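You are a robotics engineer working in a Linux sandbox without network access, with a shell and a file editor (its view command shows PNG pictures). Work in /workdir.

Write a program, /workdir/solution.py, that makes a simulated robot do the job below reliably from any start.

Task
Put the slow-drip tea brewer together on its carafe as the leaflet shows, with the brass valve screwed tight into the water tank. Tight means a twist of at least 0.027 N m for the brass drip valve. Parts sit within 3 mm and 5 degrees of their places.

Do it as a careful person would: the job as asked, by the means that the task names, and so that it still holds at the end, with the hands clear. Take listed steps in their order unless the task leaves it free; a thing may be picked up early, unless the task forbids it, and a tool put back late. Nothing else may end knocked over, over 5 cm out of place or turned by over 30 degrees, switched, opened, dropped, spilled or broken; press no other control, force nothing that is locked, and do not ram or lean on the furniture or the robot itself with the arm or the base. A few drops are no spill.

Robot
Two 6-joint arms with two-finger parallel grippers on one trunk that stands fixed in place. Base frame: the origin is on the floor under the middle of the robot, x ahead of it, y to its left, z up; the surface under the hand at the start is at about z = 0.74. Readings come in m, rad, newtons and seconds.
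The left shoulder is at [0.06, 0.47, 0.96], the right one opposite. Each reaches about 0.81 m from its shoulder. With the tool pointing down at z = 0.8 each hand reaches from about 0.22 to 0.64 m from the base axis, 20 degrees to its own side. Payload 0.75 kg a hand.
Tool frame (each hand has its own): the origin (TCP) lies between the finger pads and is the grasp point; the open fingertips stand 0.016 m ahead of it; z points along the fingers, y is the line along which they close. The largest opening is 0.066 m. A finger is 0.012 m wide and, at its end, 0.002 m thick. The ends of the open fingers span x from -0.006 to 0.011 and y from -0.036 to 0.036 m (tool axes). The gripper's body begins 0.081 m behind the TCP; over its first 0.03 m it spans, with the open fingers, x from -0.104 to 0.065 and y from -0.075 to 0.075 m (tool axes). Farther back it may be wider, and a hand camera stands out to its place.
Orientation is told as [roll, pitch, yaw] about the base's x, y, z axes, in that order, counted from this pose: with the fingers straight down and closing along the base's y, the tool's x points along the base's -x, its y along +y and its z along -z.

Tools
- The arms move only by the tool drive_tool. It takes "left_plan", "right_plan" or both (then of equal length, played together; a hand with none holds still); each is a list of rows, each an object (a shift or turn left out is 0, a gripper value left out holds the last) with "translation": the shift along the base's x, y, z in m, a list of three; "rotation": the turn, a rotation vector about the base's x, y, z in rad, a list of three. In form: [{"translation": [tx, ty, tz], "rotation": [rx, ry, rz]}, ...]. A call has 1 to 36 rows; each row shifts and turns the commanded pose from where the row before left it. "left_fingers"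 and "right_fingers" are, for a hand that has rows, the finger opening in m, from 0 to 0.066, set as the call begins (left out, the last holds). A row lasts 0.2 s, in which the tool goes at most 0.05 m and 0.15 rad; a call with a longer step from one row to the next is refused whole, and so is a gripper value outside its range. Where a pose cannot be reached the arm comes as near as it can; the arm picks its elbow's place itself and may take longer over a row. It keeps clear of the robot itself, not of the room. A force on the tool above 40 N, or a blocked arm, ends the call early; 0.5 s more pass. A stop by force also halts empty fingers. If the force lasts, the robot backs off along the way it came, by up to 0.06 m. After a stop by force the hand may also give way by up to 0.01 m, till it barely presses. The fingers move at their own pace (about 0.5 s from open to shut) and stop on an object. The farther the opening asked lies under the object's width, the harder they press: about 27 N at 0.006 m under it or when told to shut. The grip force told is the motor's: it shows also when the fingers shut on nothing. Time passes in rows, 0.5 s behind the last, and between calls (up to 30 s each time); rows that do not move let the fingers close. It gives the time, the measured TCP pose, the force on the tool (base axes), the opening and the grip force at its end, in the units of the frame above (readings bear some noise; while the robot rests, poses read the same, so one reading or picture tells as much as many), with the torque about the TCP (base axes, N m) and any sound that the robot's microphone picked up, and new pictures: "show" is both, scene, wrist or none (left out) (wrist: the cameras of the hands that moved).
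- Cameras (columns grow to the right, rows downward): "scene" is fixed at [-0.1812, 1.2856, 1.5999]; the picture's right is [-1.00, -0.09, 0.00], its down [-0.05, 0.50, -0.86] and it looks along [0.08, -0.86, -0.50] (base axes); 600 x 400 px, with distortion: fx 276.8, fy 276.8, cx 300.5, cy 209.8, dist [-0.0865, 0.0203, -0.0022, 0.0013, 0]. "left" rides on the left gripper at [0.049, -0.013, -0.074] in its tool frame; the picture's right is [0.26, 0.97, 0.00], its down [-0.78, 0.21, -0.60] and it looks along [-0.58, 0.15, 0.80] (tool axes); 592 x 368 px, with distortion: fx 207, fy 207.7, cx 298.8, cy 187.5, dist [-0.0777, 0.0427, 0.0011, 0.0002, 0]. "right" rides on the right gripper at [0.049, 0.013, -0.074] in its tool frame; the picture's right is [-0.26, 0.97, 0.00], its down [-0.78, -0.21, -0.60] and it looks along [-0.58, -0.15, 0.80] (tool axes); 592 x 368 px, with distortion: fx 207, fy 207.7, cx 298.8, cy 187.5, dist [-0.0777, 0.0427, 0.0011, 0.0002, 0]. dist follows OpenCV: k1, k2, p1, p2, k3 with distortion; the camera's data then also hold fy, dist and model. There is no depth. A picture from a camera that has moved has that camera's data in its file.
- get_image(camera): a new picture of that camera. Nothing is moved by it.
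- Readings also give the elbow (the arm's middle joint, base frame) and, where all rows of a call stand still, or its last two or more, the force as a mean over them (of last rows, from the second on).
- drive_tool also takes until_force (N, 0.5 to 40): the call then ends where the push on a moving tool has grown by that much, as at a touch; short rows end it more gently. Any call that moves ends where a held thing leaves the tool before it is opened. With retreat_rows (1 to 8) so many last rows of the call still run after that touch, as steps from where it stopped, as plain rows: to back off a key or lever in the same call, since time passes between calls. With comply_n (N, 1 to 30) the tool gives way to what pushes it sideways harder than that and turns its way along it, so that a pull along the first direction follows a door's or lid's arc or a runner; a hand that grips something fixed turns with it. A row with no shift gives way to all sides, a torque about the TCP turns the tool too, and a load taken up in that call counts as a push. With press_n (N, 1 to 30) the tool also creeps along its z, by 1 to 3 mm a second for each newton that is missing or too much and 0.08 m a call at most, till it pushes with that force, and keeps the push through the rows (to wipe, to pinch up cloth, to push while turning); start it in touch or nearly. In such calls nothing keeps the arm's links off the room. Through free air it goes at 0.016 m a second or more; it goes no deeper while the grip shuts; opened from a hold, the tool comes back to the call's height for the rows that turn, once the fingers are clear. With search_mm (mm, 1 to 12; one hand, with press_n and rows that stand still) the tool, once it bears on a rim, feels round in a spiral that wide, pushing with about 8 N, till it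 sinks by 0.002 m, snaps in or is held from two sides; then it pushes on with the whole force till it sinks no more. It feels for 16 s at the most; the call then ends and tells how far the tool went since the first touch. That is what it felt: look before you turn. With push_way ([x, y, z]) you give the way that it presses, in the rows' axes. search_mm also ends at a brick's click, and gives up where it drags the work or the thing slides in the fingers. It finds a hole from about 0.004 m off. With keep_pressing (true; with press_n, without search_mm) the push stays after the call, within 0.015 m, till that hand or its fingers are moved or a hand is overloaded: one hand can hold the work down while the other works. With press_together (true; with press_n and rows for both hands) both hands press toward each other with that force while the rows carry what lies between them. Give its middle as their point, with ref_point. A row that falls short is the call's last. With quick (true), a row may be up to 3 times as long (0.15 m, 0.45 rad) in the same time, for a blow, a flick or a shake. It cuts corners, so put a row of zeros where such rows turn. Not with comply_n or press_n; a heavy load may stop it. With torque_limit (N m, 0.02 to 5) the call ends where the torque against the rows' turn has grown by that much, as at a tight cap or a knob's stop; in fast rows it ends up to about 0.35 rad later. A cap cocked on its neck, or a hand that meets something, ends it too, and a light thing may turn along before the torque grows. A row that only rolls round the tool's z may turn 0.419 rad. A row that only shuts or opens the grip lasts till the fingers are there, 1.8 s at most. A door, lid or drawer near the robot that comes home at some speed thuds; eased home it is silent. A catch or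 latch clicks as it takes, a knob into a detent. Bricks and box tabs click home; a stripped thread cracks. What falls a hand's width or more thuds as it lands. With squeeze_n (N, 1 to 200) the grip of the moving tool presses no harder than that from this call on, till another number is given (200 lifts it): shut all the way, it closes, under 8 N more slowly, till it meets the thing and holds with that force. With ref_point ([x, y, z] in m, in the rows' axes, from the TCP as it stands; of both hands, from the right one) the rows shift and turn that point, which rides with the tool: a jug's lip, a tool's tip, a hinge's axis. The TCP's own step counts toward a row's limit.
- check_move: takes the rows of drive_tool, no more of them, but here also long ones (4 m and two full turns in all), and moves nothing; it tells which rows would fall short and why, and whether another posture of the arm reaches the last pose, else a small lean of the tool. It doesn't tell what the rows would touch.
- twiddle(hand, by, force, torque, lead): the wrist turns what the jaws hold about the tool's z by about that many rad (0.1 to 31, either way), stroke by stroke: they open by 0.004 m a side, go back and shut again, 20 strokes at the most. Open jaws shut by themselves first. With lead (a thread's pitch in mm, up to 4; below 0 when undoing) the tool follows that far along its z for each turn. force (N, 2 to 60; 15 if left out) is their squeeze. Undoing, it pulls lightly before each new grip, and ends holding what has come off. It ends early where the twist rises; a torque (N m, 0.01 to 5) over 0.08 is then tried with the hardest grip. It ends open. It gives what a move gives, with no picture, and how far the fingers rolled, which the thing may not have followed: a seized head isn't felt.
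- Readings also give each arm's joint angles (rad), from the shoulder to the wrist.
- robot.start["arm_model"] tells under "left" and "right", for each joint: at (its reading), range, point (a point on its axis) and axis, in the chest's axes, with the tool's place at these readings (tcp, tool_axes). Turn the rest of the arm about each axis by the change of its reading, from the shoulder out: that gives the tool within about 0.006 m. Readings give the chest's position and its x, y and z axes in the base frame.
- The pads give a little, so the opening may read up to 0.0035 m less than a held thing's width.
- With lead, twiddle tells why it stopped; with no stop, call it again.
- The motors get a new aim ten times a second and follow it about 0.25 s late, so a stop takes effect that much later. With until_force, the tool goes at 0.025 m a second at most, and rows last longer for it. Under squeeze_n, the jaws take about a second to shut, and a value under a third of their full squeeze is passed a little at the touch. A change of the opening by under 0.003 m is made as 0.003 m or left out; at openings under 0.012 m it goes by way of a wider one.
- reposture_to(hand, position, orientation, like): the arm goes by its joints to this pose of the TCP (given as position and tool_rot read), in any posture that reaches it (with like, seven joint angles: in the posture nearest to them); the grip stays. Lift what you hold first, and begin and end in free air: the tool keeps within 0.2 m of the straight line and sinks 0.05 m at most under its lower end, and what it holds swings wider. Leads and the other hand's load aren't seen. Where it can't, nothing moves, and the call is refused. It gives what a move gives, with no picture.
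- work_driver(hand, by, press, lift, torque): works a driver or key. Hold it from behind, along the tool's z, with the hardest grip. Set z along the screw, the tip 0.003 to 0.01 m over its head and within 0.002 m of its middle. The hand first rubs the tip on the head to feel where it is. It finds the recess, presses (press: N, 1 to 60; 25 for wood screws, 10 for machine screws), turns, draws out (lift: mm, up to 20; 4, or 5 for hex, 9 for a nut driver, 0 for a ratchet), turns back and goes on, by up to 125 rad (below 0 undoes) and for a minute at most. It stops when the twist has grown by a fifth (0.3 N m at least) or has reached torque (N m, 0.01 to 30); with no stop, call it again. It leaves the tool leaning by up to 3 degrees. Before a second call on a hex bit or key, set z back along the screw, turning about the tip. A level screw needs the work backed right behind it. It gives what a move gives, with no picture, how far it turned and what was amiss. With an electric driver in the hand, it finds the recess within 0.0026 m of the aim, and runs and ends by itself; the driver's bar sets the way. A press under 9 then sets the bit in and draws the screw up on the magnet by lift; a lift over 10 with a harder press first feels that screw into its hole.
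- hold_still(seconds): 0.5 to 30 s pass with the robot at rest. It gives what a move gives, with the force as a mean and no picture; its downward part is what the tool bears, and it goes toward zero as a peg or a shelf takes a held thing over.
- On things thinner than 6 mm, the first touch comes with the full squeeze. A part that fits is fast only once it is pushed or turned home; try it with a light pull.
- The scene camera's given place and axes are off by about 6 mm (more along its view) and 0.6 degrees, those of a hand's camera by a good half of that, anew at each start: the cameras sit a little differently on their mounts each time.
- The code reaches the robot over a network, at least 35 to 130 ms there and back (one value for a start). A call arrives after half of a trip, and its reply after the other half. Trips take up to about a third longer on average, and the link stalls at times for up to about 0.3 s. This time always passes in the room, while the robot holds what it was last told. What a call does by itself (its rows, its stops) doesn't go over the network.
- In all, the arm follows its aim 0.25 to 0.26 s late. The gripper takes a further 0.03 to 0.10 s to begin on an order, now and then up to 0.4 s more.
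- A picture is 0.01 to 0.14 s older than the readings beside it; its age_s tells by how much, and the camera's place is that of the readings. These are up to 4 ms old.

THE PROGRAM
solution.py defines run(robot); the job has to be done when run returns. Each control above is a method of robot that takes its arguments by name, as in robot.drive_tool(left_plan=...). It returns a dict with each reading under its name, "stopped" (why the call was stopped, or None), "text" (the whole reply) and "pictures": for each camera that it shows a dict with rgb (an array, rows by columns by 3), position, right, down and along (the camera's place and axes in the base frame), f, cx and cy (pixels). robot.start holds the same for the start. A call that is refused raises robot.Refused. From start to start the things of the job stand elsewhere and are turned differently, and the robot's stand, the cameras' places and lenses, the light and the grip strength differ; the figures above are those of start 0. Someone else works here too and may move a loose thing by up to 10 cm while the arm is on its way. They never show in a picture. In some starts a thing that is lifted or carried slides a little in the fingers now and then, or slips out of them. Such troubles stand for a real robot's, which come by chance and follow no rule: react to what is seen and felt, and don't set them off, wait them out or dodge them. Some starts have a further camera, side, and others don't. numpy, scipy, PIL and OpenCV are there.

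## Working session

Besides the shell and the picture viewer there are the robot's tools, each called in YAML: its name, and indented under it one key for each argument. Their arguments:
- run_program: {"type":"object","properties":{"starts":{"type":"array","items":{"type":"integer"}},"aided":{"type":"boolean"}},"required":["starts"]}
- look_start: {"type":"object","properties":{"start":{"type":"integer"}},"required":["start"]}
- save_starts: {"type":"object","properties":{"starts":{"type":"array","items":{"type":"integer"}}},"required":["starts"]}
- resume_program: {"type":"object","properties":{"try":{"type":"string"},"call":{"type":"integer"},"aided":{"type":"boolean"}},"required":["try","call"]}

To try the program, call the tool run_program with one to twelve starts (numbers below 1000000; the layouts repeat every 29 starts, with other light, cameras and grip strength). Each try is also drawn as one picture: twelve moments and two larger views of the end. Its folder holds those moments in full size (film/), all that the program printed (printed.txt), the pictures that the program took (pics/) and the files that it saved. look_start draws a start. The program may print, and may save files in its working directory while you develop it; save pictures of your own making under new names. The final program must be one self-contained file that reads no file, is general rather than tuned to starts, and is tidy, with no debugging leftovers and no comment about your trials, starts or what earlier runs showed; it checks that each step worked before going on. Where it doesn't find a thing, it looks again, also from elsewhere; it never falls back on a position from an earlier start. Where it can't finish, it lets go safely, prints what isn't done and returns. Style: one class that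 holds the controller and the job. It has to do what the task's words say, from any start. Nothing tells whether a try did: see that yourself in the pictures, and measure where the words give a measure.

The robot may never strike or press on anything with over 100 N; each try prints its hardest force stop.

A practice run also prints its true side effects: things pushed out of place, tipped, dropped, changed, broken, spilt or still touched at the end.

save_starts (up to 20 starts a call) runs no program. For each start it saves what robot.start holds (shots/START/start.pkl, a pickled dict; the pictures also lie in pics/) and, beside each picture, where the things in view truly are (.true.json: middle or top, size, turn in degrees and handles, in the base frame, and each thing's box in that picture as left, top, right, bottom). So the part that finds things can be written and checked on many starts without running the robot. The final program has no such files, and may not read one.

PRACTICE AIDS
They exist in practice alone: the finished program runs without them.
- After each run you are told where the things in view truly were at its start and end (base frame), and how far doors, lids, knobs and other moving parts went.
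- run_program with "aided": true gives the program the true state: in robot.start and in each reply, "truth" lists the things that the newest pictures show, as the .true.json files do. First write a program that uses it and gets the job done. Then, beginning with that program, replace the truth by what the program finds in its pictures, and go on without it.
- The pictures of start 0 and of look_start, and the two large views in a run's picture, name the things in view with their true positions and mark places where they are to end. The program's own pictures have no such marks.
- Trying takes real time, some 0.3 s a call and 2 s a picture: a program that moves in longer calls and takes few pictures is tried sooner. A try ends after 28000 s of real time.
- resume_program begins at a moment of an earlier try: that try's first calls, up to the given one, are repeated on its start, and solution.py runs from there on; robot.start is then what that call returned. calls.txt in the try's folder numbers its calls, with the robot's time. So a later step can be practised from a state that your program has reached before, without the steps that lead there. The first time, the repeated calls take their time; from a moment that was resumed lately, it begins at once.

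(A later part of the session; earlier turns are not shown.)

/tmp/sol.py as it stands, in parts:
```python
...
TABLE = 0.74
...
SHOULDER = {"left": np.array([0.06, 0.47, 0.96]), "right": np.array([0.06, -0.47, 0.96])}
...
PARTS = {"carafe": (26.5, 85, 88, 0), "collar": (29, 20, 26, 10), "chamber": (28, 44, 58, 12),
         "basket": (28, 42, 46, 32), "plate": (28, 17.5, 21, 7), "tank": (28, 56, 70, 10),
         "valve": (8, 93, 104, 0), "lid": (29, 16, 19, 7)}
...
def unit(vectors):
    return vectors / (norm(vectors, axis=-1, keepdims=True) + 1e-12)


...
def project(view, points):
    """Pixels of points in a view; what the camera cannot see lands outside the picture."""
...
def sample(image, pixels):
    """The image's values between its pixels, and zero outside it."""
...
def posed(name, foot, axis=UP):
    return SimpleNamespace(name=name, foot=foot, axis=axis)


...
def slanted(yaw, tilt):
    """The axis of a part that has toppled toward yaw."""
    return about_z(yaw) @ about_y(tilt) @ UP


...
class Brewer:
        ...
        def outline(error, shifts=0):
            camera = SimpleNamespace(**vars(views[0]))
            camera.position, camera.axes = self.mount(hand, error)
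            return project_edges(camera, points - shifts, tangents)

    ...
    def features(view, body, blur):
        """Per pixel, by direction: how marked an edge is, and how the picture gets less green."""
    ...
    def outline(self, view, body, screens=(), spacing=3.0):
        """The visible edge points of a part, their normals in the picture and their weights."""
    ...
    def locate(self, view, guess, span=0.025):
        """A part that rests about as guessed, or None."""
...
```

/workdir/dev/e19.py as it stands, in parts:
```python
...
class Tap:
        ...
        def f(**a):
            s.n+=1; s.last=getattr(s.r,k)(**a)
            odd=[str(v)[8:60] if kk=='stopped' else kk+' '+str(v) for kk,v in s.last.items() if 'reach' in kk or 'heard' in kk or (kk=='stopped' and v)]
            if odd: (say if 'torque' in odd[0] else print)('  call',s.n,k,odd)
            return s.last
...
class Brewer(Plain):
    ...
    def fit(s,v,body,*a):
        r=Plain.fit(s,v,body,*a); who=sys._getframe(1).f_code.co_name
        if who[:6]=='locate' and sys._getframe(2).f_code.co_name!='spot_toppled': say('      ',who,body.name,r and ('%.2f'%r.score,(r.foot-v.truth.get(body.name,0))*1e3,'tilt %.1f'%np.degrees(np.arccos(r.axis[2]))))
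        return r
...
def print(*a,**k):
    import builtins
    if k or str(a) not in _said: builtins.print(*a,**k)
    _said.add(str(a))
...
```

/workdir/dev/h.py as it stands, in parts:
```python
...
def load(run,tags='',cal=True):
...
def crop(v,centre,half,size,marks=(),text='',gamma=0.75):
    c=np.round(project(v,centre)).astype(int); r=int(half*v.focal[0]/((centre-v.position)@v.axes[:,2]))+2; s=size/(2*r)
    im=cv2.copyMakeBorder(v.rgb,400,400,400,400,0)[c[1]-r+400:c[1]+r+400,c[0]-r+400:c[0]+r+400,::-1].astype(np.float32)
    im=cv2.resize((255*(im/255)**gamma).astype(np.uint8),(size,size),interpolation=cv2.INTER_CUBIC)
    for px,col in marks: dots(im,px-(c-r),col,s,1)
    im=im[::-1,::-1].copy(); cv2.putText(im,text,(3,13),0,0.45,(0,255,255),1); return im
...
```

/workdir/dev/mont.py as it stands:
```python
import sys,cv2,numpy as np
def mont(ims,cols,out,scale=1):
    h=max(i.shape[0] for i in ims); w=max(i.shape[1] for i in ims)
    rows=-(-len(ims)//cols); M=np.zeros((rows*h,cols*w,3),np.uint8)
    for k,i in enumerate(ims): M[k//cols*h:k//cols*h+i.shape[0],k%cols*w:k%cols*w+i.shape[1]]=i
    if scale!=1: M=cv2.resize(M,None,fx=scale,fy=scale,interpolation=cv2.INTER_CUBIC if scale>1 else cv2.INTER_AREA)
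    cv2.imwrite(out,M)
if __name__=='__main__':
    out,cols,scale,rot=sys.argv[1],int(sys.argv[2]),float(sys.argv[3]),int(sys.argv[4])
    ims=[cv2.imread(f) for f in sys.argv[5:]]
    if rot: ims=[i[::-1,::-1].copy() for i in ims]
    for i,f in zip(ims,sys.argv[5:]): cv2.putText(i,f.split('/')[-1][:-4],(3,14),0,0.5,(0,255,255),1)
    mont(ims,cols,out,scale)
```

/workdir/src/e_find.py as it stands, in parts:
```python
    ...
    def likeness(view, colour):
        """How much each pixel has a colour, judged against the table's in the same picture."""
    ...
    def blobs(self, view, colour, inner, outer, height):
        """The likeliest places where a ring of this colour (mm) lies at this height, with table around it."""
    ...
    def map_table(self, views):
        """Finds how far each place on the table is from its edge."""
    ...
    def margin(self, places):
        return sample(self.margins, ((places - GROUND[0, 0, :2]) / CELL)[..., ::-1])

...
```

run_program:
  starts: [20,21,22,25,26,28]
  aided: true

```text
start 20: the program ran to its end; ended at 332 s after 171 calls; force stops 0; side effects: none; picture: runs/043_start20/film.png
truly, at the start (base frame, m): glass carafe middle [0.35, 0.154, 0.784], turned 149.0 degrees; black collar middle [0.397, 0.02, 0.753], turned 115.0 degrees; short glass chamber middle [0.296, -0.289, 0.769], turned 12.0 degrees; steel flower basket middle [0.425, 0.388, 0.763], turned -176.0 degrees; copper shower plate middle [0.49, -0.217, 0.75], turned 139.0 degrees; blue-striped water tank middle [0.352, -0.122, 0.775], turned 130.0 degrees; bamboo lid middle [0.508, 0.202, 0.749], turned 119.0 degrees; brass drip valve middle [0.345, 0.298, 0.803], turned -64.0 degrees; bamboo valve holder middle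 [0.345, 0.298, 0.751], turned -64.0 degrees
truly, at the end (base frame, m): glass carafe middle [0.35, 0.154, 0.784], turned 149.0 degrees; black collar middle [0.397, 0.02, 0.753], turned 115.0 degrees; short glass chamber middle [0.366, -0.346, 0.772], turned -95.0 degrees; steel flower basket middle [0.425, 0.388, 0.763], turned -176.0 degrees; copper shower plate middle [0.49, -0.217, 0.75], turned 139.0 degrees; blue-striped water tank middle [0.352, -0.122, 0.775], turned 130.0 degrees; bamboo lid middle [0.508, 0.202, 0.749], turned 119.0 degrees; brass drip valve middle [0.562, 0.438, 0.748], turned 14.0 degrees; bamboo valve holder middle [0.345, 0.298, 0.751], turned -64.0 degrees
laid down at call 95
Stopped: the valve is nowhere to be seen on the table. Not done: placing the carafe, placing the collar, placing the chamber, placing the basket, placing the plate, placing the tank, placing the valve, placing the lid, tightening the valve.
aims 0 off [  33. -126.] [   2. -492.] [ 61. 242.] [ 126. -363.] [ -12. -268.] [198. 292.] [144.  56.]

start 21: the program ran to its end; ended at 698 s after 398 calls; force stops 0; side effects: none; picture: runs/043_start21/film.png
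truly, at the start (base frame, m): glass carafe middle [0.476, -0.009, 0.784], turned 67.0 degrees; black collar middle [0.343, -0.112, 0.753], turned -3.0 degrees; short glass chamber middle [0.329, -0.005, 0.769], turned -79.0 degrees; steel flower basket middle [0.394, 0.409, 0.763], turned -67.0 degrees; copper shower plate middle [0.439, -0.219, 0.75], turned -21.0 degrees; blue-striped water tank middle [0.331, -0.293, 0.775], turned -178.0 degrees; bamboo lid middle [0.369, 0.2, 0.749], turned -105.0 degrees; brass drip valve middle [0.457, 0.223, 0.803], turned -57.0 degrees; bamboo valve holder middle [0.457, 0.223, 0.751], turned -57.0 degrees
truly, at the end (base frame, m): glass carafe middle [0.344, 0.143, 0.784], turned 85.0 degrees; black collar middle [0.343, 0.126, 0.831], turned 7.0 degrees; short glass chamber middle [0.343, 0.126, 0.861], turned -32.0 degrees; steel flower basket middle [0.343, 0.125, 0.881], turned -103.0 degrees; copper shower plate middle [0.342, 0.125, 0.907], turned 58.0 degrees; blue-striped water tank middle [0.342, 0.125, 0.943], turned 20.0 degrees; bamboo lid middle [0.309, 0.317, 0.749], turned -135.0 degrees; brass drip valve middle [0.475, 0.312, 0.748], turned 138.0 degrees
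laid down at call 95
  call 174 drive_tool ['in row 1 (left hand): the held thing left the tool; ']
the lid has slipped out of the fingers; trying again
the basket is not where it was; trying again
Stopped: the hands cannot get at the valve. Not done: placing the valve, placing the lid, tightening the valve.
aims 8 off [ 0. -1.] [ 0. -1.] [ 0. -2.] [-1. -2.] [-1. -2.] [132. 185.] [-34. 190.]

start 22: the program ran to its end; ended at 789 s after 468 calls; force stops 0; side effects: none; picture: runs/043_start22/film.png
truly, at the start (base frame, m): glass carafe middle [0.606, -0.157, 0.784], turned -72.0 degrees; black collar middle [0.589, 0.226, 0.753], turned -29.0 degrees; short glass chamber middle [0.312, -0.137, 0.769], turned 159.0 degrees; steel flower basket middle [0.538, 0.01, 0.763], turned 141.0 degrees; copper shower plate middle [0.319, -0.256, 0.75], turned -28.0 degrees; blue-striped water tank middle [0.437, -0.191, 0.775], turned -148.0 degrees; bamboo lid middle [0.362, 0.118, 0.749], turned 139.0 degrees; brass drip valve middle [0.442, 0.255, 0.803], turned -50.0 degrees; bamboo valve holder middle [0.442, 0.255, 0.751], turned -50.0 degrees
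truly, at the end (base frame, m): glass carafe middle [0.332, 0.053, 0.784], turned -39.0 degrees; black collar middle [0.319, 0.062, 0.831], turned -61.0 degrees; short glass chamber middle [0.32, 0.063, 0.861], turned 170.0 degrees; steel flower basket middle [0.32, 0.064, 0.881], turned -32.0 degrees; copper shower plate middle [0.32, 0.065, 0.907], turned -5.0 degrees; blue-striped water tank middle [0.321, 0.064, 0.943], turned -134.0 degrees; bamboo lid middle [0.321, 0.065, 0.98], turned 132.0 degrees; brass drip valve middle [0.321, 0.064, 0.963], turned -173.0 degrees; pink-capped rose tube middle [0.184, 0.831, 0.798], turned 20.0 degrees; blue-capped pea flower tube middle [0.128, 0.831, 0.798], turned -25.0 degrees
laid down at call 95
  call 280 drive_tool ['in row 6 (right hand): the held thing left the tool;', 'heard thud']
the plate has slipped out of the fingers; trying again
The brewer is put together and its valve is tight.
aims 11 off [-0. -1.] [ 1. -0.] [1. 1.] [1. 2.] [2. 1.] [2. 1.] [2. 2.]

start 25: the program ran to its end; ended at 778 s after 463 calls; force stops 0; side effects: none; picture: runs/043_start25/film.png
truly, at the start (base frame, m): glass carafe middle [0.567, 0.05, 0.784], turned 145.0 degrees; black collar middle [0.359, 0.016, 0.753], turned 169.0 degrees; short glass chamber middle [0.368, 0.178, 0.769], turned -160.0 degrees; steel flower basket middle [0.533, 0.267, 0.763], turned -24.0 degrees; copper shower plate middle [0.439, -0.178, 0.75], turned 37.0 degrees; blue-striped water tank middle [0.669, -0.116, 0.775], turned 40.0 degrees; bamboo lid middle [0.646, 0.426, 0.749], turned -38.0 degrees; brass drip valve middle [0.563, 0.41, 0.803], turned -90.0 degrees; bamboo valve holder middle [0.563, 0.41,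 0.751], turned -90.0 degrees
truly, at the end (base frame, m): glass carafe middle [0.356, 0.109, 0.784], turned 108.0 degrees; black collar middle [0.361, 0.093, 0.831], turned -131.0 degrees; short glass chamber middle [0.362, 0.094, 0.861], turned -168.0 degrees; steel flower basket middle [0.361, 0.093, 0.881], turned -52.0 degrees; copper shower plate middle [0.361, 0.092, 0.907], turned 105.0 degrees; blue-striped water tank middle [0.362, 0.092, 0.943], turned 53.0 degrees; bamboo lid middle [0.362, 0.092, 0.98], turned -84.0 degrees; brass drip valve middle [0.362, 0.092, 0.964], turned -34.0 degrees; bamboo valve holder middle [0.562, 0.41, 0.751], turned -90.0 degrees
laid down at call 96
the plate is not where it was; trying again
The brewer is put together and its valve is tight.
aims 10 off [-0. -0.] [1. 1.] [-0. -0.] [-0. -1.] [ 1. -1.] [ 1. -1.] [ 1. -1.]

start 26: the program ran to its end; ended at 836 s after 496 calls; force stops 0; side effects: none; picture: runs/043_start26/film.png
truly, at the start (base frame, m): glass carafe middle [0.454, -0.026, 0.784], turned 35.0 degrees; black collar middle [0.542, 0.176, 0.753], turned 161.0 degrees; short glass chamber middle [0.325, -0.332, 0.769], turned -94.0 degrees; steel flower basket middle [0.454, -0.144, 0.763], turned -7.0 degrees; copper shower plate middle [0.607, -0.192, 0.75], turned 67.0 degrees; blue-striped water tank middle [0.357, -0.178, 0.775], turned 45.0 degrees; bamboo lid middle [0.631, 0.312, 0.749], turned 22.0 degrees; brass drip valve middle [0.337, 0.222, 0.803], turned -93.0 degrees; bamboo valve holder middle [0.337, 0.222, 0.751], turned -93.0 degrees
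truly, at the end (base frame, m): glass carafe middle [0.332, 0.07, 0.784], turned 50.0 degrees; black collar middle [0.321, 0.057, 0.831], turned 134.0 degrees; short glass chamber middle [0.32, 0.058, 0.861], turned -84.0 degrees; steel flower basket middle [0.321, 0.058, 0.881], turned 16.0 degrees; copper shower plate middle [0.32, 0.057, 0.907], turned 101.0 degrees; blue-striped water tank middle [0.32, 0.056, 0.943], turned 61.0 degrees; bamboo lid middle [0.321, 0.057, 0.98], turned -20.0 degrees; brass drip valve middle [0.32, 0.056, 0.963], turned -25.0 degrees
laid down at call 98
the tank is not where it was; trying again
there is no clear way for the right hand; trying again
the valve is not where it was; trying again
The brewer is put together and its valve is tight.
aims 9 off [-0. -0.] [-1.  1.] [-0.  1.] [-1. -0.] [-1. -1.] [-1. -1.] [-0. -0.]

start 28: the program ran to its end; ended at 530 s after 371 calls; force stops 0; side effects: none; picture: runs/043_start28/film.png
truly, at the start (base frame, m): glass carafe middle [0.585, -0.141, 0.784], turned 61.0 degrees; black collar middle [0.421, -0.009, 0.753], turned 159.0 degrees; short glass chamber middle [0.315, -0.136, 0.769], turned 115.0 degrees; steel flower basket middle [0.569, 0.322, 0.763], turned 44.0 degrees; copper shower plate middle [0.417, -0.118, 0.75], turned 94.0 degrees; blue-striped water tank middle [0.478, -0.267, 0.775], turned 92.0 degrees; bamboo lid middle [0.565, 0.114, 0.749], turned 0.0 degrees; brass drip valve middle [0.468, 0.282, 0.803], turned -126.0 degrees; bamboo valve holder middle [0.468, 0.282, 0.751], turned -126.0 degrees
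truly, at the end (base frame, m): glass carafe middle [0.586, -0.141, 0.784], turned 61.0 degrees; black collar middle [0.578, -0.156, 0.831], turned 160.0 degrees; short glass chamber middle [0.578, -0.155, 0.861], turned 159.0 degrees; steel flower basket middle [0.577, -0.155, 0.881], turned 63.0 degrees; copper shower plate middle [0.576, -0.155, 0.907], turned 82.0 degrees; blue-striped water tank middle [0.576, -0.155, 0.943], turned 98.0 degrees; bamboo lid middle [0.565, 0.114, 0.749], turned 0.0 degrees; brass drip valve middle [0.47, 0.282, 0.803], turned -129.0 degrees
fixture: there is no clear way for the left hand
laid down at call 155
  call 172 drive_tool ['in row 5 (right hand): the held thing left the tool;']
the collar has slipped out of the fingers; trying again
  call 207 drive_tool ['in row 10 (right hand): the held thing left the tool', 'heard thud']
Stopped: the hands cannot get at the valve. Not done: placing the valve, placing the lid, tightening the valve.
aims 9 off [-0. -1.] [-0.  0.] [-1.  0.] [-2.  0.] [-2.  0.] [-108.  437.] [-13. 269.]
```

```bash
cd /workdir; echo == 20; grep -v "locate " runs/043_start20/say.txt | grep -A1 "search valve" | grep sight | sed 's/array//g' | cut -c1-150 | uniq -c; for s in 21 28; do echo == $s; grep -n "PLAN valve\|PLAN lid" runs/043_start$s/say.txt; tail -3 runs/043_start$s/say.txt | cut -c1-200; done; for s in 22 25 26; do echo == $s; grep -A1 " pull valve" runs/043_start$s/say.txt | cut -c1-170; done
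```

```text
== 20
     14        sight
      1        sight ('0.63', ([576.2, 387. , 746.8]), ([-0.2,  1. ,  0. ])) ('0.56', ([548.2, 496.7, 748.2]), ([ 0.2, -1. ,  0. ]))
      5        sight
== 21
51:PLAN lid left 0 0.058 from [362.7 201.3 740. ] [0. 0. 1.] to [300. 320. 740.] [0. 0. 1.]
60:PLAN lid left 0 0.058 from [363.9 202.4 740. ] [0. 0. 1.] to [300. 320. 740.] [0. 0. 1.]
396 #91 back tank right 0.62 0.0656 ('plate', [0.342, 0.125, 0.907], 0.897, 0, 58.0) ('tank', [0.342, 0.125, 0.943], 0.908, 0, 20.0)
       locate tank ('0.82', array([-5.5,  2.2, -0.6]), 'tilt 0.2')
   OFF tank est [ 1.2 -1.2] [ 0.4 -0.6] [ 0.4 -0.6] [ 0.4 -1.6] [-0.6 -1.6] [-0.6 -1.6]
== 28
369 #81 back tank right 0.44 0.0655 ('plate', [0.576, -0.155, 0.907], 0.897, 0, 82.0) ('tank', [0.576, -0.155, 0.943], 0.908, 0, 98.0)
       locate tank ('0.71', array([-1.9, -2.3, -1.1]), 'tilt 0.4')
   OFF tank est [-0.   0.4] [-0.  -0.6] [-0.   0.4] [-1.   0.4] [-2.   0.4] [-2.   0.4]
== 22
357 #78 pull valve left 0.87 0.0144 ('tank', [0.32, 0.059, 0.943], 0.908, 0, -121.0) ('valve', [0.319, 0.059, 0.967], 0.915, 0, -160.0)
       locate tank ('0.64', array([ 1.6, -1.7, -1.7]), 'tilt 0.1')
361 #79 pull valve left 0.87 0.0144 ('tank', [0.32, 0.06, 0.95], 0.915, 1, -121.0) ('valve', [0.32, 0.06, 0.974], 0.922, 1, -159.0)
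       locate tank ('0.66', array([ 1.7, -2.3, -1.7]), 'tilt 0.2')
== 25
370 #87 pull valve left 0.91 0.0146 ('tank', [0.362, 0.091, 0.943], 0.908, 0, 59.0) ('valve', [0.362, 0.091, 0.967], 0.914, 0, -30.0)
       locate tank ('0.56', array([ 1.4, -2.8, -1.6]), 'tilt 0.5')
374 #88 pull valve left 0.9 0.0146 ('tank', [0.362, 0.092, 0.951], 0.916, 1, 58.0) ('valve', [0.362, 0.091, 0.974], 0.922, 1, -31.0)
       locate tank ('0.59', array([ 1.6, -3.5, -3. ]), 'tilt 0.1')
== 26
375 #89 pull valve left 0.9 0.0144 ('tank', [0.321, 0.06, 0.943], 0.908, 1, 66.0) ('valve', [0.321, 0.06, 0.967], 0.915, 1, -21.0)
       locate tank ('0.48', array([2.1, 3. , 3.2]), 'tilt 0.6')
379 #90 pull valve left 0.89 0.0144 ('tank', [0.32, 0.06, 0.95], 0.915, 1, 66.0) ('valve', [0.321, 0.061, 0.974], 0.921, 1, -21.0)
       locate tank ('0.51', array([ 2.7,  3.2, -0.7]), 'tilt 1.3')
```

```bash
cd /workdir/dev && head -30 ../runs/043_start28/say.txt | cut -c1-200; cat > q21.py <<'EOF'
from h import *
b,V=load('043_start28','^survey')
b.map_table(V)
left=SHOULDER['left'][:2]
for reach in (0.485,0.44):
    print([int(1e3*b.margin(left+reach*np.array([np.cos(a),np.sin(a)]))) for a in np.arange(-1.1,-0.2,0.05)])
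print([np.round(np.r_[a.offsets,a.mount]*1e3) for a in b.arms.values()])
m=np.uint8(np.clip(b.margins*1500,0,255))[::-1,::-1]
im=np.vstack([np.hstack([cv2.resize(v.rgb[::-1,::-1,::-1],(296,184)) for v in V[i:i+3]]) for i in (0,3,6)])
im[:m.shape[0],:m.shape[1]]=m[...,None]
cv2.imwrite('/workdir/pics/m.png',im)
EOF
OMP_NUM_THREADS=1 timeout 200 python q21.py
```

```text
68 #20 pick chamber right 0.01 0.0659 ('chamber', [0.315, -0.136, 0.769], 0.74, 0, 115.0)
       locate chamber ('1.26', array([-3.3, -1.5,  0.1]), 'tilt 0.3')
71 #21 pick chamber right 0.01 0.0659 ('chamber', [0.315, -0.136, 0.769], 0.74, 0, 115.0)
       locate chamber ('1.27', array([-3.4, -1.5,  0.6]), 'tilt 0.4')
83 #22 pick valve left 0.0 0.0659 ('valve', [0.468, 0.282, 0.803], 0.751, 0, -126.0)
       locate valve ('1.00', array([-1.9, -2.7,  1.4]), 'tilt 0.7')
86 #23 pick valve left 0.0 0.0659 ('valve', [0.468, 0.282, 0.803], 0.751, 0, -126.0)
       locate valve ('1.04', array([-1.5, -2.7,  1.9]), 'tilt 0.9')
94 #24 aside valve left 0.0 0.0144 ('valve', [0.467, 0.283, 0.83], 0.778, 1, -126.0)
       locate_load valve ('0.98', array([-4.3, -2.4,  1.9]), 'tilt 1.0')
98 #25 near valve left 0.01 0.0144 ('valve', [0.469, 0.283, 0.819], 0.767, 0, -126.0)
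       locate_load valve ('0.91', array([-3.4, -2.6,  2.5]), 'tilt 0.6')
107 #26 back valve left 0.03 0.0659 ('valve', [0.47, 0.282, 0.803], 0.751, 0, -127.0)
       locate valve ('1.04', array([-1.4, -2.1,  0.8]), 'tilt 0.7')
110 #27 pick valve left 0.01 0.0659 ('valve', [0.47, 0.282, 0.803], 0.751, 0, -127.0)
       locate valve ('1.03', array([-1.9, -2.2,  1. ]), 'tilt 0.6')
113 #28 pick valve left 0.0 0.0659 ('valve', [0.47, 0.282, 0.803], 0.751, 0, -127.0)
       locate valve ('1.09', array([-1.8, -2.2,  1.5]), 'tilt 0.6')
120 #29 aside valve left 0.01 0.0146 ('valve', [0.469, 0.283, 0.831], 0.779, 1, -127.0)
       locate_load valve ('0.99', array([-4. , -1.7,  1.8]), 'tilt 0.9')
124 #30 near valve left 0.01 0.0146 ('valve', [0.47, 0.282, 0.819], 0.767, 1, -127.0)
       locate_load valve ('1.01', array([-3.3, -1.9,  2. ]), 'tilt 0.3')
131 #31 back valve left 0.02 0.0659 ('valve', [0.471, 0.282, 0.803], 0.751, 0, -128.0)
       locate valve ('1.06', array([-2.1, -2.7,  0.9]), 'tilt 0.7')
134 #32 pick valve left 0.0 0.0659 ('valve', [0.471, 0.282, 0.803], 0.751, 0, -128.0)
       locate valve ('1.02', array([-2.1, -2.9,  0.6]), 'tilt 0.7')
137 #33 pick valve left 0.0 0.0659 ('valve', [0.471, 0.282, 0.803], 0.751, 0, -128.0)
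       locate valve ('1.03', array([-2.1, -2.8,  1.3]), 'tilt 0.8')
144 #34 aside valve left 0.0 0.0144 ('valve', [0.466, 0.284, 0.831], 0.779, 0, -129.0)
       locate_load valve ('1.08', array([-2.5, -2.9,  0.5]), 'tilt 0.3')
[0, 0, 0, 0, 0, 0, 0, 0, 0, 0, 0, 0, 0, 0, 0, 0, 0, 0]
[0, 0, 0, 0, 0, 0, 0, 0, 0, 0, 0, 0, 0, 0, 0, 0, 0, 0]
[array([  6.,  -6.,  -0., -28.,  19.,   2.,   2.,  -1.,  -1.,   3.,  10.,  -0.]), array([  4.,   4.,  -3., -22.,  27.,  -5.,   5.,   2.,  -1.,   5.,  -2.,  -7.])]
```

View /workdir/pics/m.png

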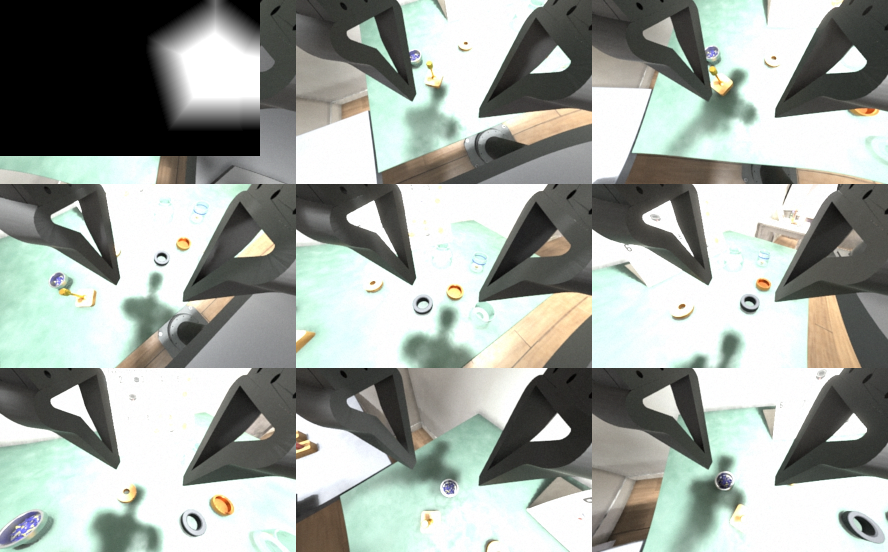

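```bash
cd /workdir && ls shots | sort -n | tr '\n' ' '; cat > dev/q22.py <<'EOF'
import pickle,glob,numpy as np,os
R=[]
for p in glob.glob('/workdir/shots/*/start.pkl'):
    s=pickle.load(open(p,'rb')); n=int(p.split('/')[-2]); row=[n]
    for c in('left','right'):
        im=s['pictures'][c]['rgb']; row+=[round(float((im.min(2)>245).mean()),2),round(float((im[...,1]>250).mean()),2),int(np.percentile(im[...,1],80))]
    R.append(row)
R.sort(key=lambda r:-max(r[2],r[5]))
print(len(R))
for r in R[:14]: print(r)
R.sort(key=lambda r:min(r[3],r[6]))
for r in R[:5]: print('dark',r)
EOF
python dev/q22.py
```

```text
0 1 2 3 4 5 6 7 8 9 10 11 12 13 14 15 16 17 18 19 20 21 22 23 24 25 26 27 28 29
[28, 0.15, 0.28, 254, 0.06, 0.06, 179]
[18, 0.09, 0.09, 180, 0.0, 0.0, 169]
[17, 0.07, 0.08, 194, 0.0, 0.0, 174]
[27, 0.06, 0.07, 178, 0.04, 0.06, 153]
[9, 0.07, 0.07, 188, 0.02, 0.02, 187]
[2, 0.07, 0.07, 199, 0.0, 0.0, 163]
[11, 0.03, 0.04, 210, 0.07, 0.07, 174]
[6, 0.07, 0.07, 188, 0.04, 0.04, 164]
[15, 0.06, 0.07, 202, 0.03, 0.04, 158]
[4, 0.07, 0.07, 188, 0.05, 0.04, 162]
[1, 0.06, 0.07, 173, 0.04, 0.04, 198]
[23, 0.06, 0.06, 168, 0.05, 0.05, 207]
[8, 0.04, 0.04, 180, 0.06, 0.06, 171]
[26, 0.0, 0.0, 188, 0.06, 0.06, 189]
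dark [27, 0.06, 0.07, 178, 0.04, 0.06, 153]
dark [7, 0.05, 0.03, 155, 0.03, 0.03, 166]
dark [19, 0.02, 0.03, 192, 0.03, 0.01, 156]
dark [15, 0.06, 0.07, 202, 0.03, 0.04, 158]
dark [12, 0.03, 0.03, 178, 0.06, 0.05, 159]
```

save_starts:
  starts: [100,101,102,103,104,105,106,107,108,109,110,111,112,113,114,115,116,117,118,119]

```text
shots/100: start.pkl, pics/000_scene.true.json, pics/000_right.true.json, pics/000_left.true.json, pics/000_side.true.json
shots/101: start.pkl, pics/000_scene.true.json, pics/000_right.true.json, pics/000_left.true.json, pics/000_side.true.json
shots/102: start.pkl, pics/000_scene.true.json, pics/000_right.true.json, pics/000_left.true.json
shots/103: start.pkl, pics/000_scene.true.json, pics/000_right.true.json, pics/000_left.true.json, pics/000_side.true.json
shots/104: start.pkl, pics/000_scene.true.json, pics/000_right.true.json, pics/000_left.true.json, pics/000_side.true.json
shots/105: start.pkl, pics/000_scene.true.json, pics/000_right.true.json, pics/000_left.true.json, pics/000_side.true.json
shots/106: start.pkl, pics/000_scene.true.json, pics/000_right.true.json, pics/000_left.true.json, pics/000_side.true.json
shots/107: start.pkl, pics/000_scene.true.json, pics/000_right.true.json, pics/000_left.true.json, pics/000_side.true.json
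shots/108: start.pkl, pics/000_scene.true.json, pics/000_right.true.json, pics/000_left.true.json, pics/000_side.true.json
shots/109: start.pkl, pics/000_scene.true.json, pics/000_right.true.json, pics/000_left.true.json, pics/000_side.true.json
shots/110: start.pkl, pics/000_scene.true.json, pics/000_right.true.json, pics/000_left.true.json, pics/000_side.true.json
shots/111: start.pkl, pics/000_scene.true.json, pics/000_right.true.json, pics/000_left.true.json, pics/000_side.true.json
shots/112: start.pkl, pics/000_scene.true.json, pics/000_right.true.json, pics/000_left.true.json, pics/000_side.true.json
shots/113: start.pkl, pics/000_scene.true.json, pics/000_right.true.json, pics/000_left.true.json
shots/114: start.pkl, pics/000_scene.true.json, pics/000_right.true.json, pics/000_left.true.json, pics/000_side.true.json
shots/115: start.pkl, pics/000_scene.true.json, pics/000_right.true.json, pics/000_left.true.json, pics/000_side.true.json
shots/116: start.pkl, pics/000_scene.true.json, pics/000_right.true.json, pics/000_left.true.json, pics/000_side.true.json
shots/117: start.pkl, pics/000_scene.true.json, pics/000_right.true.json, pics/000_left.true.json, pics/000_side.true.json
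shots/118: start.pkl, pics/000_scene.true.json, pics/000_right.true.json, pics/000_left.true.json, pics/000_side.true.json
shots/119: start.pkl, pics/000_scene.true.json, pics/000_right.true.json, pics/000_left.true.json, pics/000_side.true.json
```

save_starts:
  starts: [120,121,122,123,124,125,126,127,128,129,130,131,132,133,134,135,136,137,138,139]

```text
shots/120: start.pkl, pics/000_scene.true.json, pics/000_right.true.json, pics/000_left.true.json, pics/000_side.true.json
shots/121: start.pkl, pics/000_scene.true.json, pics/000_right.true.json, pics/000_left.true.json, pics/000_side.true.json
shots/122: start.pkl, pics/000_scene.true.json, pics/000_right.true.json, pics/000_left.true.json
shots/123: start.pkl, pics/000_scene.true.json, pics/000_right.true.json, pics/000_left.true.json
shots/124: start.pkl, pics/000_scene.true.json, pics/000_right.true.json, pics/000_left.true.json, pics/000_side.true.json
shots/125: start.pkl, pics/000_scene.true.json, pics/000_right.true.json, pics/000_left.true.json, pics/000_side.true.json
shots/126: start.pkl, pics/000_scene.true.json, pics/000_right.true.json, pics/000_left.true.json, pics/000_side.true.json
shots/127: start.pkl, pics/000_scene.true.json, pics/000_right.true.json, pics/000_left.true.json, pics/000_side.true.json
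shots/128: start.pkl, pics/000_scene.true.json, pics/000_right.true.json, pics/000_left.true.json, pics/000_side.true.json
shots/129: start.pkl, pics/000_scene.true.json, pics/000_right.true.json, pics/000_left.true.json, pics/000_side.true.json
shots/130: start.pkl, pics/000_scene.true.json, pics/000_right.true.json, pics/000_left.true.json, pics/000_side.true.json
shots/131: start.pkl, pics/000_scene.true.json, pics/000_right.true.json, pics/000_left.true.json, pics/000_side.true.json
shots/132: start.pkl, pics/000_scene.true.json, pics/000_right.true.json, pics/000_left.true.json, pics/000_side.true.json
shots/133: start.pkl, pics/000_scene.true.json, pics/000_right.true.json, pics/000_left.true.json, pics/000_side.true.json
shots/134: start.pkl, pics/000_scene.true.json, pics/000_right.true.json, pics/000_left.true.json, pics/000_side.true.json
shots/135: start.pkl, pics/000_scene.true.json, pics/000_right.true.json, pics/000_left.true.json, pics/000_side.true.json
shots/136: start.pkl, pics/000_scene.true.json, pics/000_right.true.json, pics/000_left.true.json, pics/000_side.true.json
shots/137: start.pkl, pics/000_scene.true.json, pics/000_right.true.json, pics/000_left.true.json, pics/000_side.true.json
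shots/138: start.pkl, pics/000_scene.true.json, pics/000_right.true.json, pics/000_left.true.json
shots/139: start.pkl, pics/000_scene.true.json, pics/000_right.true.json, pics/000_left.true.json, pics/000_side.true.json
```

save_starts:
  starts: [140,141,142,143,144,145,146,147,148,149,150,151,152,153,154,155,156,157,158,159]

```text
shots/140: start.pkl, pics/000_scene.true.json, pics/000_right.true.json, pics/000_left.true.json, pics/000_side.true.json
shots/141: start.pkl, pics/000_scene.true.json, pics/000_right.true.json, pics/000_left.true.json, pics/000_side.true.json
shots/142: start.pkl, pics/000_scene.true.json, pics/000_right.true.json, pics/000_left.true.json, pics/000_side.true.json
shots/143: start.pkl, pics/000_scene.true.json, pics/000_right.true.json, pics/000_left.true.json, pics/000_side.true.json
shots/144: start.pkl, pics/000_scene.true.json, pics/000_right.true.json, pics/000_left.true.json
shots/145: start.pkl, pics/000_scene.true.json, pics/000_right.true.json, pics/000_left.true.json, pics/000_side.true.json
shots/146: start.pkl, pics/000_scene.true.json, pics/000_right.true.json, pics/000_left.true.json
shots/147: start.pkl, pics/000_scene.true.json, pics/000_right.true.json, pics/000_left.true.json, pics/000_side.true.json
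shots/148: start.pkl, pics/000_scene.true.json, pics/000_right.true.json, pics/000_left.true.json, pics/000_side.true.json
shots/149: start.pkl, pics/000_scene.true.json, pics/000_right.true.json, pics/000_left.true.json, pics/000_side.true.json
shots/150: start.pkl, pics/000_scene.true.json, pics/000_right.true.json, pics/000_left.true.json, pics/000_side.true.json
shots/151: start.pkl, pics/000_scene.true.json, pics/000_right.true.json, pics/000_left.true.json, pics/000_side.true.json
shots/152: start.pkl, pics/000_scene.true.json, pics/000_right.true.json, pics/000_left.true.json, pics/000_side.true.json
shots/153: start.pkl, pics/000_scene.true.json, pics/000_right.true.json, pics/000_left.true.json
shots/154: start.pkl, pics/000_scene.true.json, pics/000_right.true.json, pics/000_left.true.json, pics/000_side.true.json
shots/155: start.pkl, pics/000_scene.true.json, pics/000_right.true.json, pics/000_left.true.json, pics/000_side.true.json
shots/156: start.pkl, pics/000_scene.true.json, pics/000_right.true.json, pics/000_left.true.json
shots/157: start.pkl, pics/000_scene.true.json, pics/000_right.true.json, pics/000_left.true.json, pics/000_side.true.json
shots/158: start.pkl, pics/000_scene.true.json, pics/000_right.true.json, pics/000_left.true.json, pics/000_side.true.json
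shots/159: start.pkl, pics/000_scene.true.json, pics/000_right.true.json, pics/000_left.true.json, pics/000_side.true.json
```

```bash
cd /workdir && cat > dev/q22.py <<'EOF'
import pickle,glob,numpy as np,os,cv2
R=[]
for p in glob.glob('/workdir/shots/*/start.pkl'):
    s=pickle.load(open(p,'rb')); n=int(p.split('/')[-2])
    for c in('left','right'):
        im=s['pictures'][c]['rgb']; f=cv2.GaussianBlur(im.astype(np.float32),(0,0),1.5); h=np.log(f+12); rg,bg=h[...,0]-h[...,1],h[...,2]-h[...,1]
        g=(np.maximum(rg,bg)<-0.02)&(rg+bg<-0.1)&(f[...,1]>70)
        noise=np.median(abs(im[...,1]-f[...,1])[g])
        R.append((n,c,round(float(g.mean()),2),*np.percentile(f[...,1][g],[50,95]).round().astype(int).tolist(),round(float(np.median(rg[g])),2),round(float(np.median(bg[g])),2),round(float(noise),1),im))
print(len(R)); pick=[]
for name,key in (('bright',lambda r:-r[4]),('dark',lambda r:r[3]),('rg',lambda r:-r[5]),('bg',lambda r:-r[6]),('noise',lambda r:-r[7])):
    R.sort(key=key); print(name)
    for r in R[:7 if name=='bright' else 3]: print('  ',r[:8])
    pick+=R[:4 if name=='bright' else 2]
ims=[cv2.putText(cv2.resize(r[8][::-1,::-1,::-1],(222,138),interpolation=cv2.INTER_AREA),f'{r[0]} {r[1]}',(3,14),0,0.5,(0,0,255),1) for r in pick]
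cv2.imwrite('/workdir/pics/m.png',np.vstack([np.hstack(ims[i:i+4]) for i in (0,4,8)]))
EOF
python dev/q22.py
```

```text
178
bright
   (28, 'left', 0.34, 228, 254, -0.17, -0.09, 1.5)
   (100, 'right', 0.4, 199, 240, -0.14, -0.07, 1.1)
   (16, 'right', 0.28, 204, 239, -0.1, -0.15, 1.4)
   (11, 'left', 0.39, 192, 228, -0.13, -0.11, 1.2)
   (110, 'left', 0.37, 176, 222, -0.18, -0.07, 1.8)
   (2, 'left', 0.29, 184, 220, -0.15, -0.07, 1.2)
   (15, 'left', 0.37, 178, 219, -0.12, -0.14, 1.0)
dark
   (114, 'right', 0.3, 113, 134, -0.1, -0.13, 0.9)
   (150, 'left', 0.36, 121, 154, -0.16, -0.07, 0.8)
   (143, 'right', 0.22, 128, 152, -0.12, -0.14, 1.0)
rg
   (142, 'right', 0.27, 148, 167, -0.05, -0.2, 1.1)
   (1, 'left', 0.34, 151, 183, -0.05, -0.17, 0.9)
   (129, 'right', 0.43, 144, 167, -0.06, -0.1, 0.9)
bg
   (120, 'left', 0.32, 142, 197, -0.3, -0.03, 1.3)
   (157, 'left', 0.31, 153, 188, -0.16, -0.04, 1.0)
   (148, 'right', 0.3, 146, 170, -0.15, -0.05, 1.3)
noise
   (127, 'left', 0.32, 166, 197, -0.14, -0.11, 1.9)
   (110, 'left', 0.37, 176, 222, -0.18, -0.07, 1.8)
   (146, 'left', 0.33, 172, 212, -0.2, -0.09, 1.8)
```

View /workdir/pics/m.png

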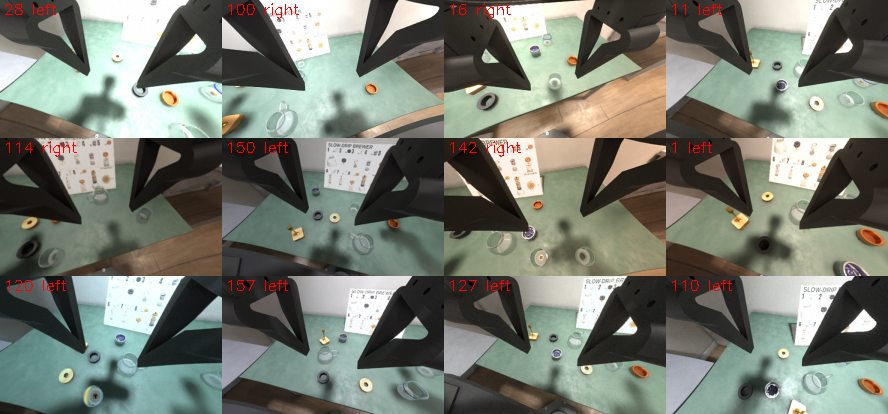

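```bash
cd /workdir/dev && cat > q21.py <<'EOF'
from h import *
b,V=load('043_start20','^survey'); b.map_table(V)
_,V=load('043_start20','^search valve')
print(b.margin(np.array([0.562,0.438])),b.margin(np.array([0.552,0.478])), V[0].meta['feet']['valve'])
knob=np.array([0.562,0.438,0.748])+0.041*np.array([-0.24,0.97,0]); ims=[]
for v in V:
    px=project(v,knob[None]); fr=sample(v.free,px)[0]; d=knob-v.position
    if fr>0.5 and d@v.axes[:,2]>0.05:
        bl=b.blobs(v,'brass',0,6,TABLE+0.009)
        r=b.locate(v,posed('valve',knob-0.093*np.array([-0.24,0.97,0]),np.array([-0.24,0.97,0])),0.018)
        print(v.k,v.hand,'far %.2f'%norm(d),'blobs',[int(1e3*norm(p-knob)) for p in bl],r and '%.2f %.2f'%(r.score,r.shown)); ims.append(crop(v,knob,0.12,150,text=str(v.k)))
cv2.imwrite('/workdir/pics/m.png',np.hstack(ims[:6]))
b,V=load('043_start21','^survey'); b.map_table(V)
_,W=load('043_start21','^back tank|^search valve'); b.feet=dict(W[-1].meta['feet']); b.built=list(PARTS)[:6]; b.feet['tank']=np.r_[b.feet['plate'][:2],0.908]; b.site=b.feet['tank'][:2]; b.holder=np.array([0.457,0.223,0.751])
print(b.feet['valve'],[ (v.raw['valve']) for v in W if 'valve' in v.raw][0])
EOF
OMP_NUM_THREADS=1 timeout 200 python q21.py; grep -A1 "search valve" ../runs/043_start21/say.txt | grep "sight (" | sed 's/array//g' | cut -c1-150
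```

```text
0.15203124 0.11360029 [0.6 0.4 0.8]
28 left far 0.41 blobs [4, 74, 253] None
29 left far 0.37 blobs [4, 79] None
30 left far 0.44 blobs [4, 85] None
31 left far 0.36 blobs [4, 81, 258, 275] 0.42 0.99
33 left far 0.31 blobs [4, 74, 257] None
34 left far 0.33 blobs [4, 257, 79] None
35 left far 0.32 blobs [3, 279, 79] None
37 left far 0.31 blobs [8, 250, 79] None
39 left far 0.32 blobs [4, 65, 255] None
40 left far 0.55 blobs [79, 275] None
41 left far 0.40 blobs [3, 279, 79] None
42 left far 0.42 blobs [3, 79, 283] 0.65 0.99
43 left far 0.38 blobs [3, 81, 268] None
44 left far 0.31 blobs [8, 244, 59, 255] None
45 left far 0.44 blobs [4, 54, 286, 270] 0.59 0.54
46 left far 0.42 blobs [8, 79, 249, 265] None
[0.5 0.4 0.7] {'name': 'brass drip valve', 'centre': [0.475, 0.312, 0.748], 'size': [0.016, 0.016, 0.104], 'yaw': 138.0, 'tilt': 90, 'foot_top_z': [0.738, 0.758]}
       sight ('0.75', ([441.8, 288.7, 747.5]), ([-0.,  0.,  1.]))
       sight ('0.61', ([503.1, 353. , 745. ]), ([-0.7, -0.7,  0. ]))
       sight ('0.74', ([502.2, 353. , 748.7]), ([-0.7, -0.8,  0. ]))
```

View /workdir/pics/m.png

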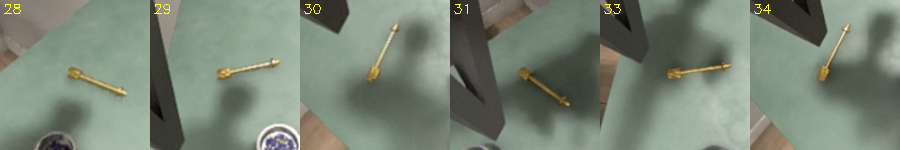

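```bash
cd /workdir/dev && cat > q21.py <<'EOF'
from h import *
_,V=load('043_start20','^search valve'); b=_
ax=unit(np.array([-0.24,0.97,0])); mid=np.array([0.562,0.438,0.748]); ims=[]
for v in V:
    if v.k in(28,29,33,34,42):
        g=posed('valve',mid-0.052*ax,ax)
        r=b.fit(v,g,np.eye(3)[[0,1,2,2]],[.018,.018,0,.35],[.03,.03,.004,.3])
        P,N,Wt=b.outline(v,r); f=sample(b.features(v,r,0.7),project(v,P))
        print(v.k,'%.2f'%r.score,(r.foot-g.foot)*1e3,len(P),'edge %.1f of %.1f; tint %.1f of %.1f'%((f*Wt)[:,:2].sum(),norm(Wt[:,:2],axis=1).sum(),(f*Wt)[:,2:].sum(),norm(Wt[:,2:],axis=1).sum()))
        ims.append(crop(v,mid,0.06,290,[(project(v,P),(0,0,255))],text=str(v.k)))
cv2.imwrite('/workdir/pics/m.png',np.hstack([ims[0],ims[3],ims[4]]))
EOF
OMP_NUM_THREADS=1 timeout 200 python q21.py
```

```text
28 0.34 [ 2.2  0.  -0.7] 160 edge 14.1 of 59.2; tint 28.8 of 57.9
29 0.26 [2.  0.3 0.8] 170 edge 11.6 of 65.8; tint 24.4 of 64.9
33 0.31 [ 3.6  1.3 -1.1] 166 edge 21.5 of 64.2; tint 20.4 of 62.6
34 0.20 [ 2.  -0.8  1.9] 166 edge 12.4 of 63.0; tint 15.1 of 61.7
42 0.70 [ 1.5 -0.7 -0.9] 146 edge 45.4 of 58.4; tint 46.7 of 62.7
```

View /workdir/pics/m.png

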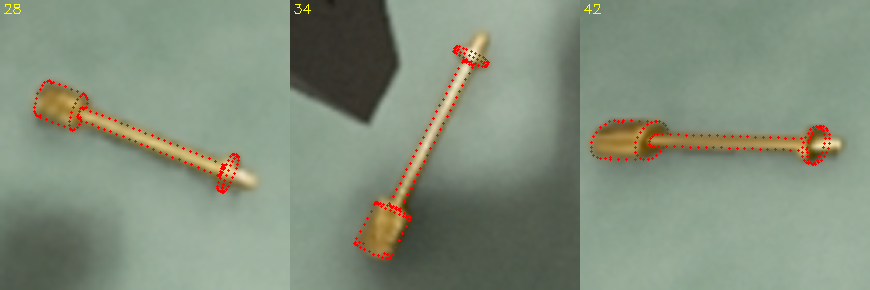

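```bash
cd /workdir/dev && cat > q23.py <<'EOF'
from h import *
def contrast(b,v,r):
    spine=r.foot+np.linspace(0.018,0.08,12)[:,None]*r.axis
    side=0.009*unit(np.cross(r.axis,spine-v.position))
    b.likeness(v,'table'); y=v.features['hues']@np.float32([0.5,-0.5,0])
    a,m,c=(sample(y,project(v,spine+k*side)) for k in(-1,0,1))
    return float(np.clip((m-np.maximum(a,c))/0.12,0,1).mean())
R=[]
for run in sys.argv[1:]:
    b,V=load(run,'^survey'); b.map_table(V); _,V=load(run,'^search valve|^pick valve')
    V=[v for v in V if 'valve' not in v.raw or v.raw['valve']['tilt']>80]
    for v in V[:7]:
        t=v.raw.get('valve'); 
        for place in b.blobs(v,'brass',0,6,TABLE+0.009):
            if b.margin(place[:2])<=0: continue
            F=[]
            for yaw in np.arange(10)*np.pi/5:
                ax=slanted(yaw,1.57); r=b.fit(v,posed('valve',np.r_[(place-ax*.093)[:2],TABLE+.008],ax),np.eye(3)[[0,1,2,2]],[.018,.018,0,.35],[.03,.03,.004,.3])
                if r and r.shown>0.75: r.c=contrast(b,v,r); F.append(r)
            if F:
                r=max(F,key=lambda r:r.score+0.5*r.c); mid=r.foot+.052*r.axis
                e=norm(mid[:2]-t['centre'][:2]) if t else 1
                kind='true' if e<0.015 and abs(r.axis@[np.cos(np.radians(t['yaw'])),np.sin(np.radians(t['yaw'])),0])<0.3 else 'flip' if e<0.08 else 'false'
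                R.append((kind,round(float(r.score),2),round(r.c,2)))
        v.features.clear()
pickle.dump(R,open('/tmp/r_%s.pkl'%sys.argv[1],'wb'))
EOF
export OMP_NUM_THREADS=1; timeout 400 python q23.py 043_start20 043_start21 043_start22 042_start23 & timeout 400 python q23.py 043_start25 043_start26 042_start20 042_start27; wait; python - <<'EOF'
import pickle,glob
R=sum([pickle.load(open(p,'rb')) for p in glob.glob('/tmp/r_04*.pkl')],[])
for k in('true','flip','false'):
    r=sorted([x[1:] for x in R if x[0]==k],key=lambda x:(x[0]+.5*x[1])*(1 if k=='true' else -1)); print(k,len(r),r[:14])
EOF
```

```text
true 78 [(0.1, 0.35), (0.12, 0.41), (0.31, 0.06), (0.25, 0.29), (0.16, 0.49), (0.14, 0.56), (0.24, 0.42), (0.17, 0.61), (0.19, 0.61), (0.26, 0.55), (0.26, 0.63), (0.28, 0.62), (0.19, 0.84), (0.24, 0.75)]
flip 9 [(0.28, 0.76), (0.16, 0.79), (0.14, 0.76), (0.21, 0.46), (0.39, 0.01), (0.2, 0.25), (0.26, 0.04), (0.27, 0.01), (0.17, 0.0)]
false 52 [(0.16, 0.65), (0.39, 0.17), (0.29, 0.36), (0.37, 0.17), (0.12, 0.66), (0.35, 0.17), (0.36, 0.07), (0.31, 0.16), (0.39, 0.0), (0.32, 0.12), (0.34, 0.08), (0.25, 0.24), (0.13, 0.45), (0.33, 0.02)]
```

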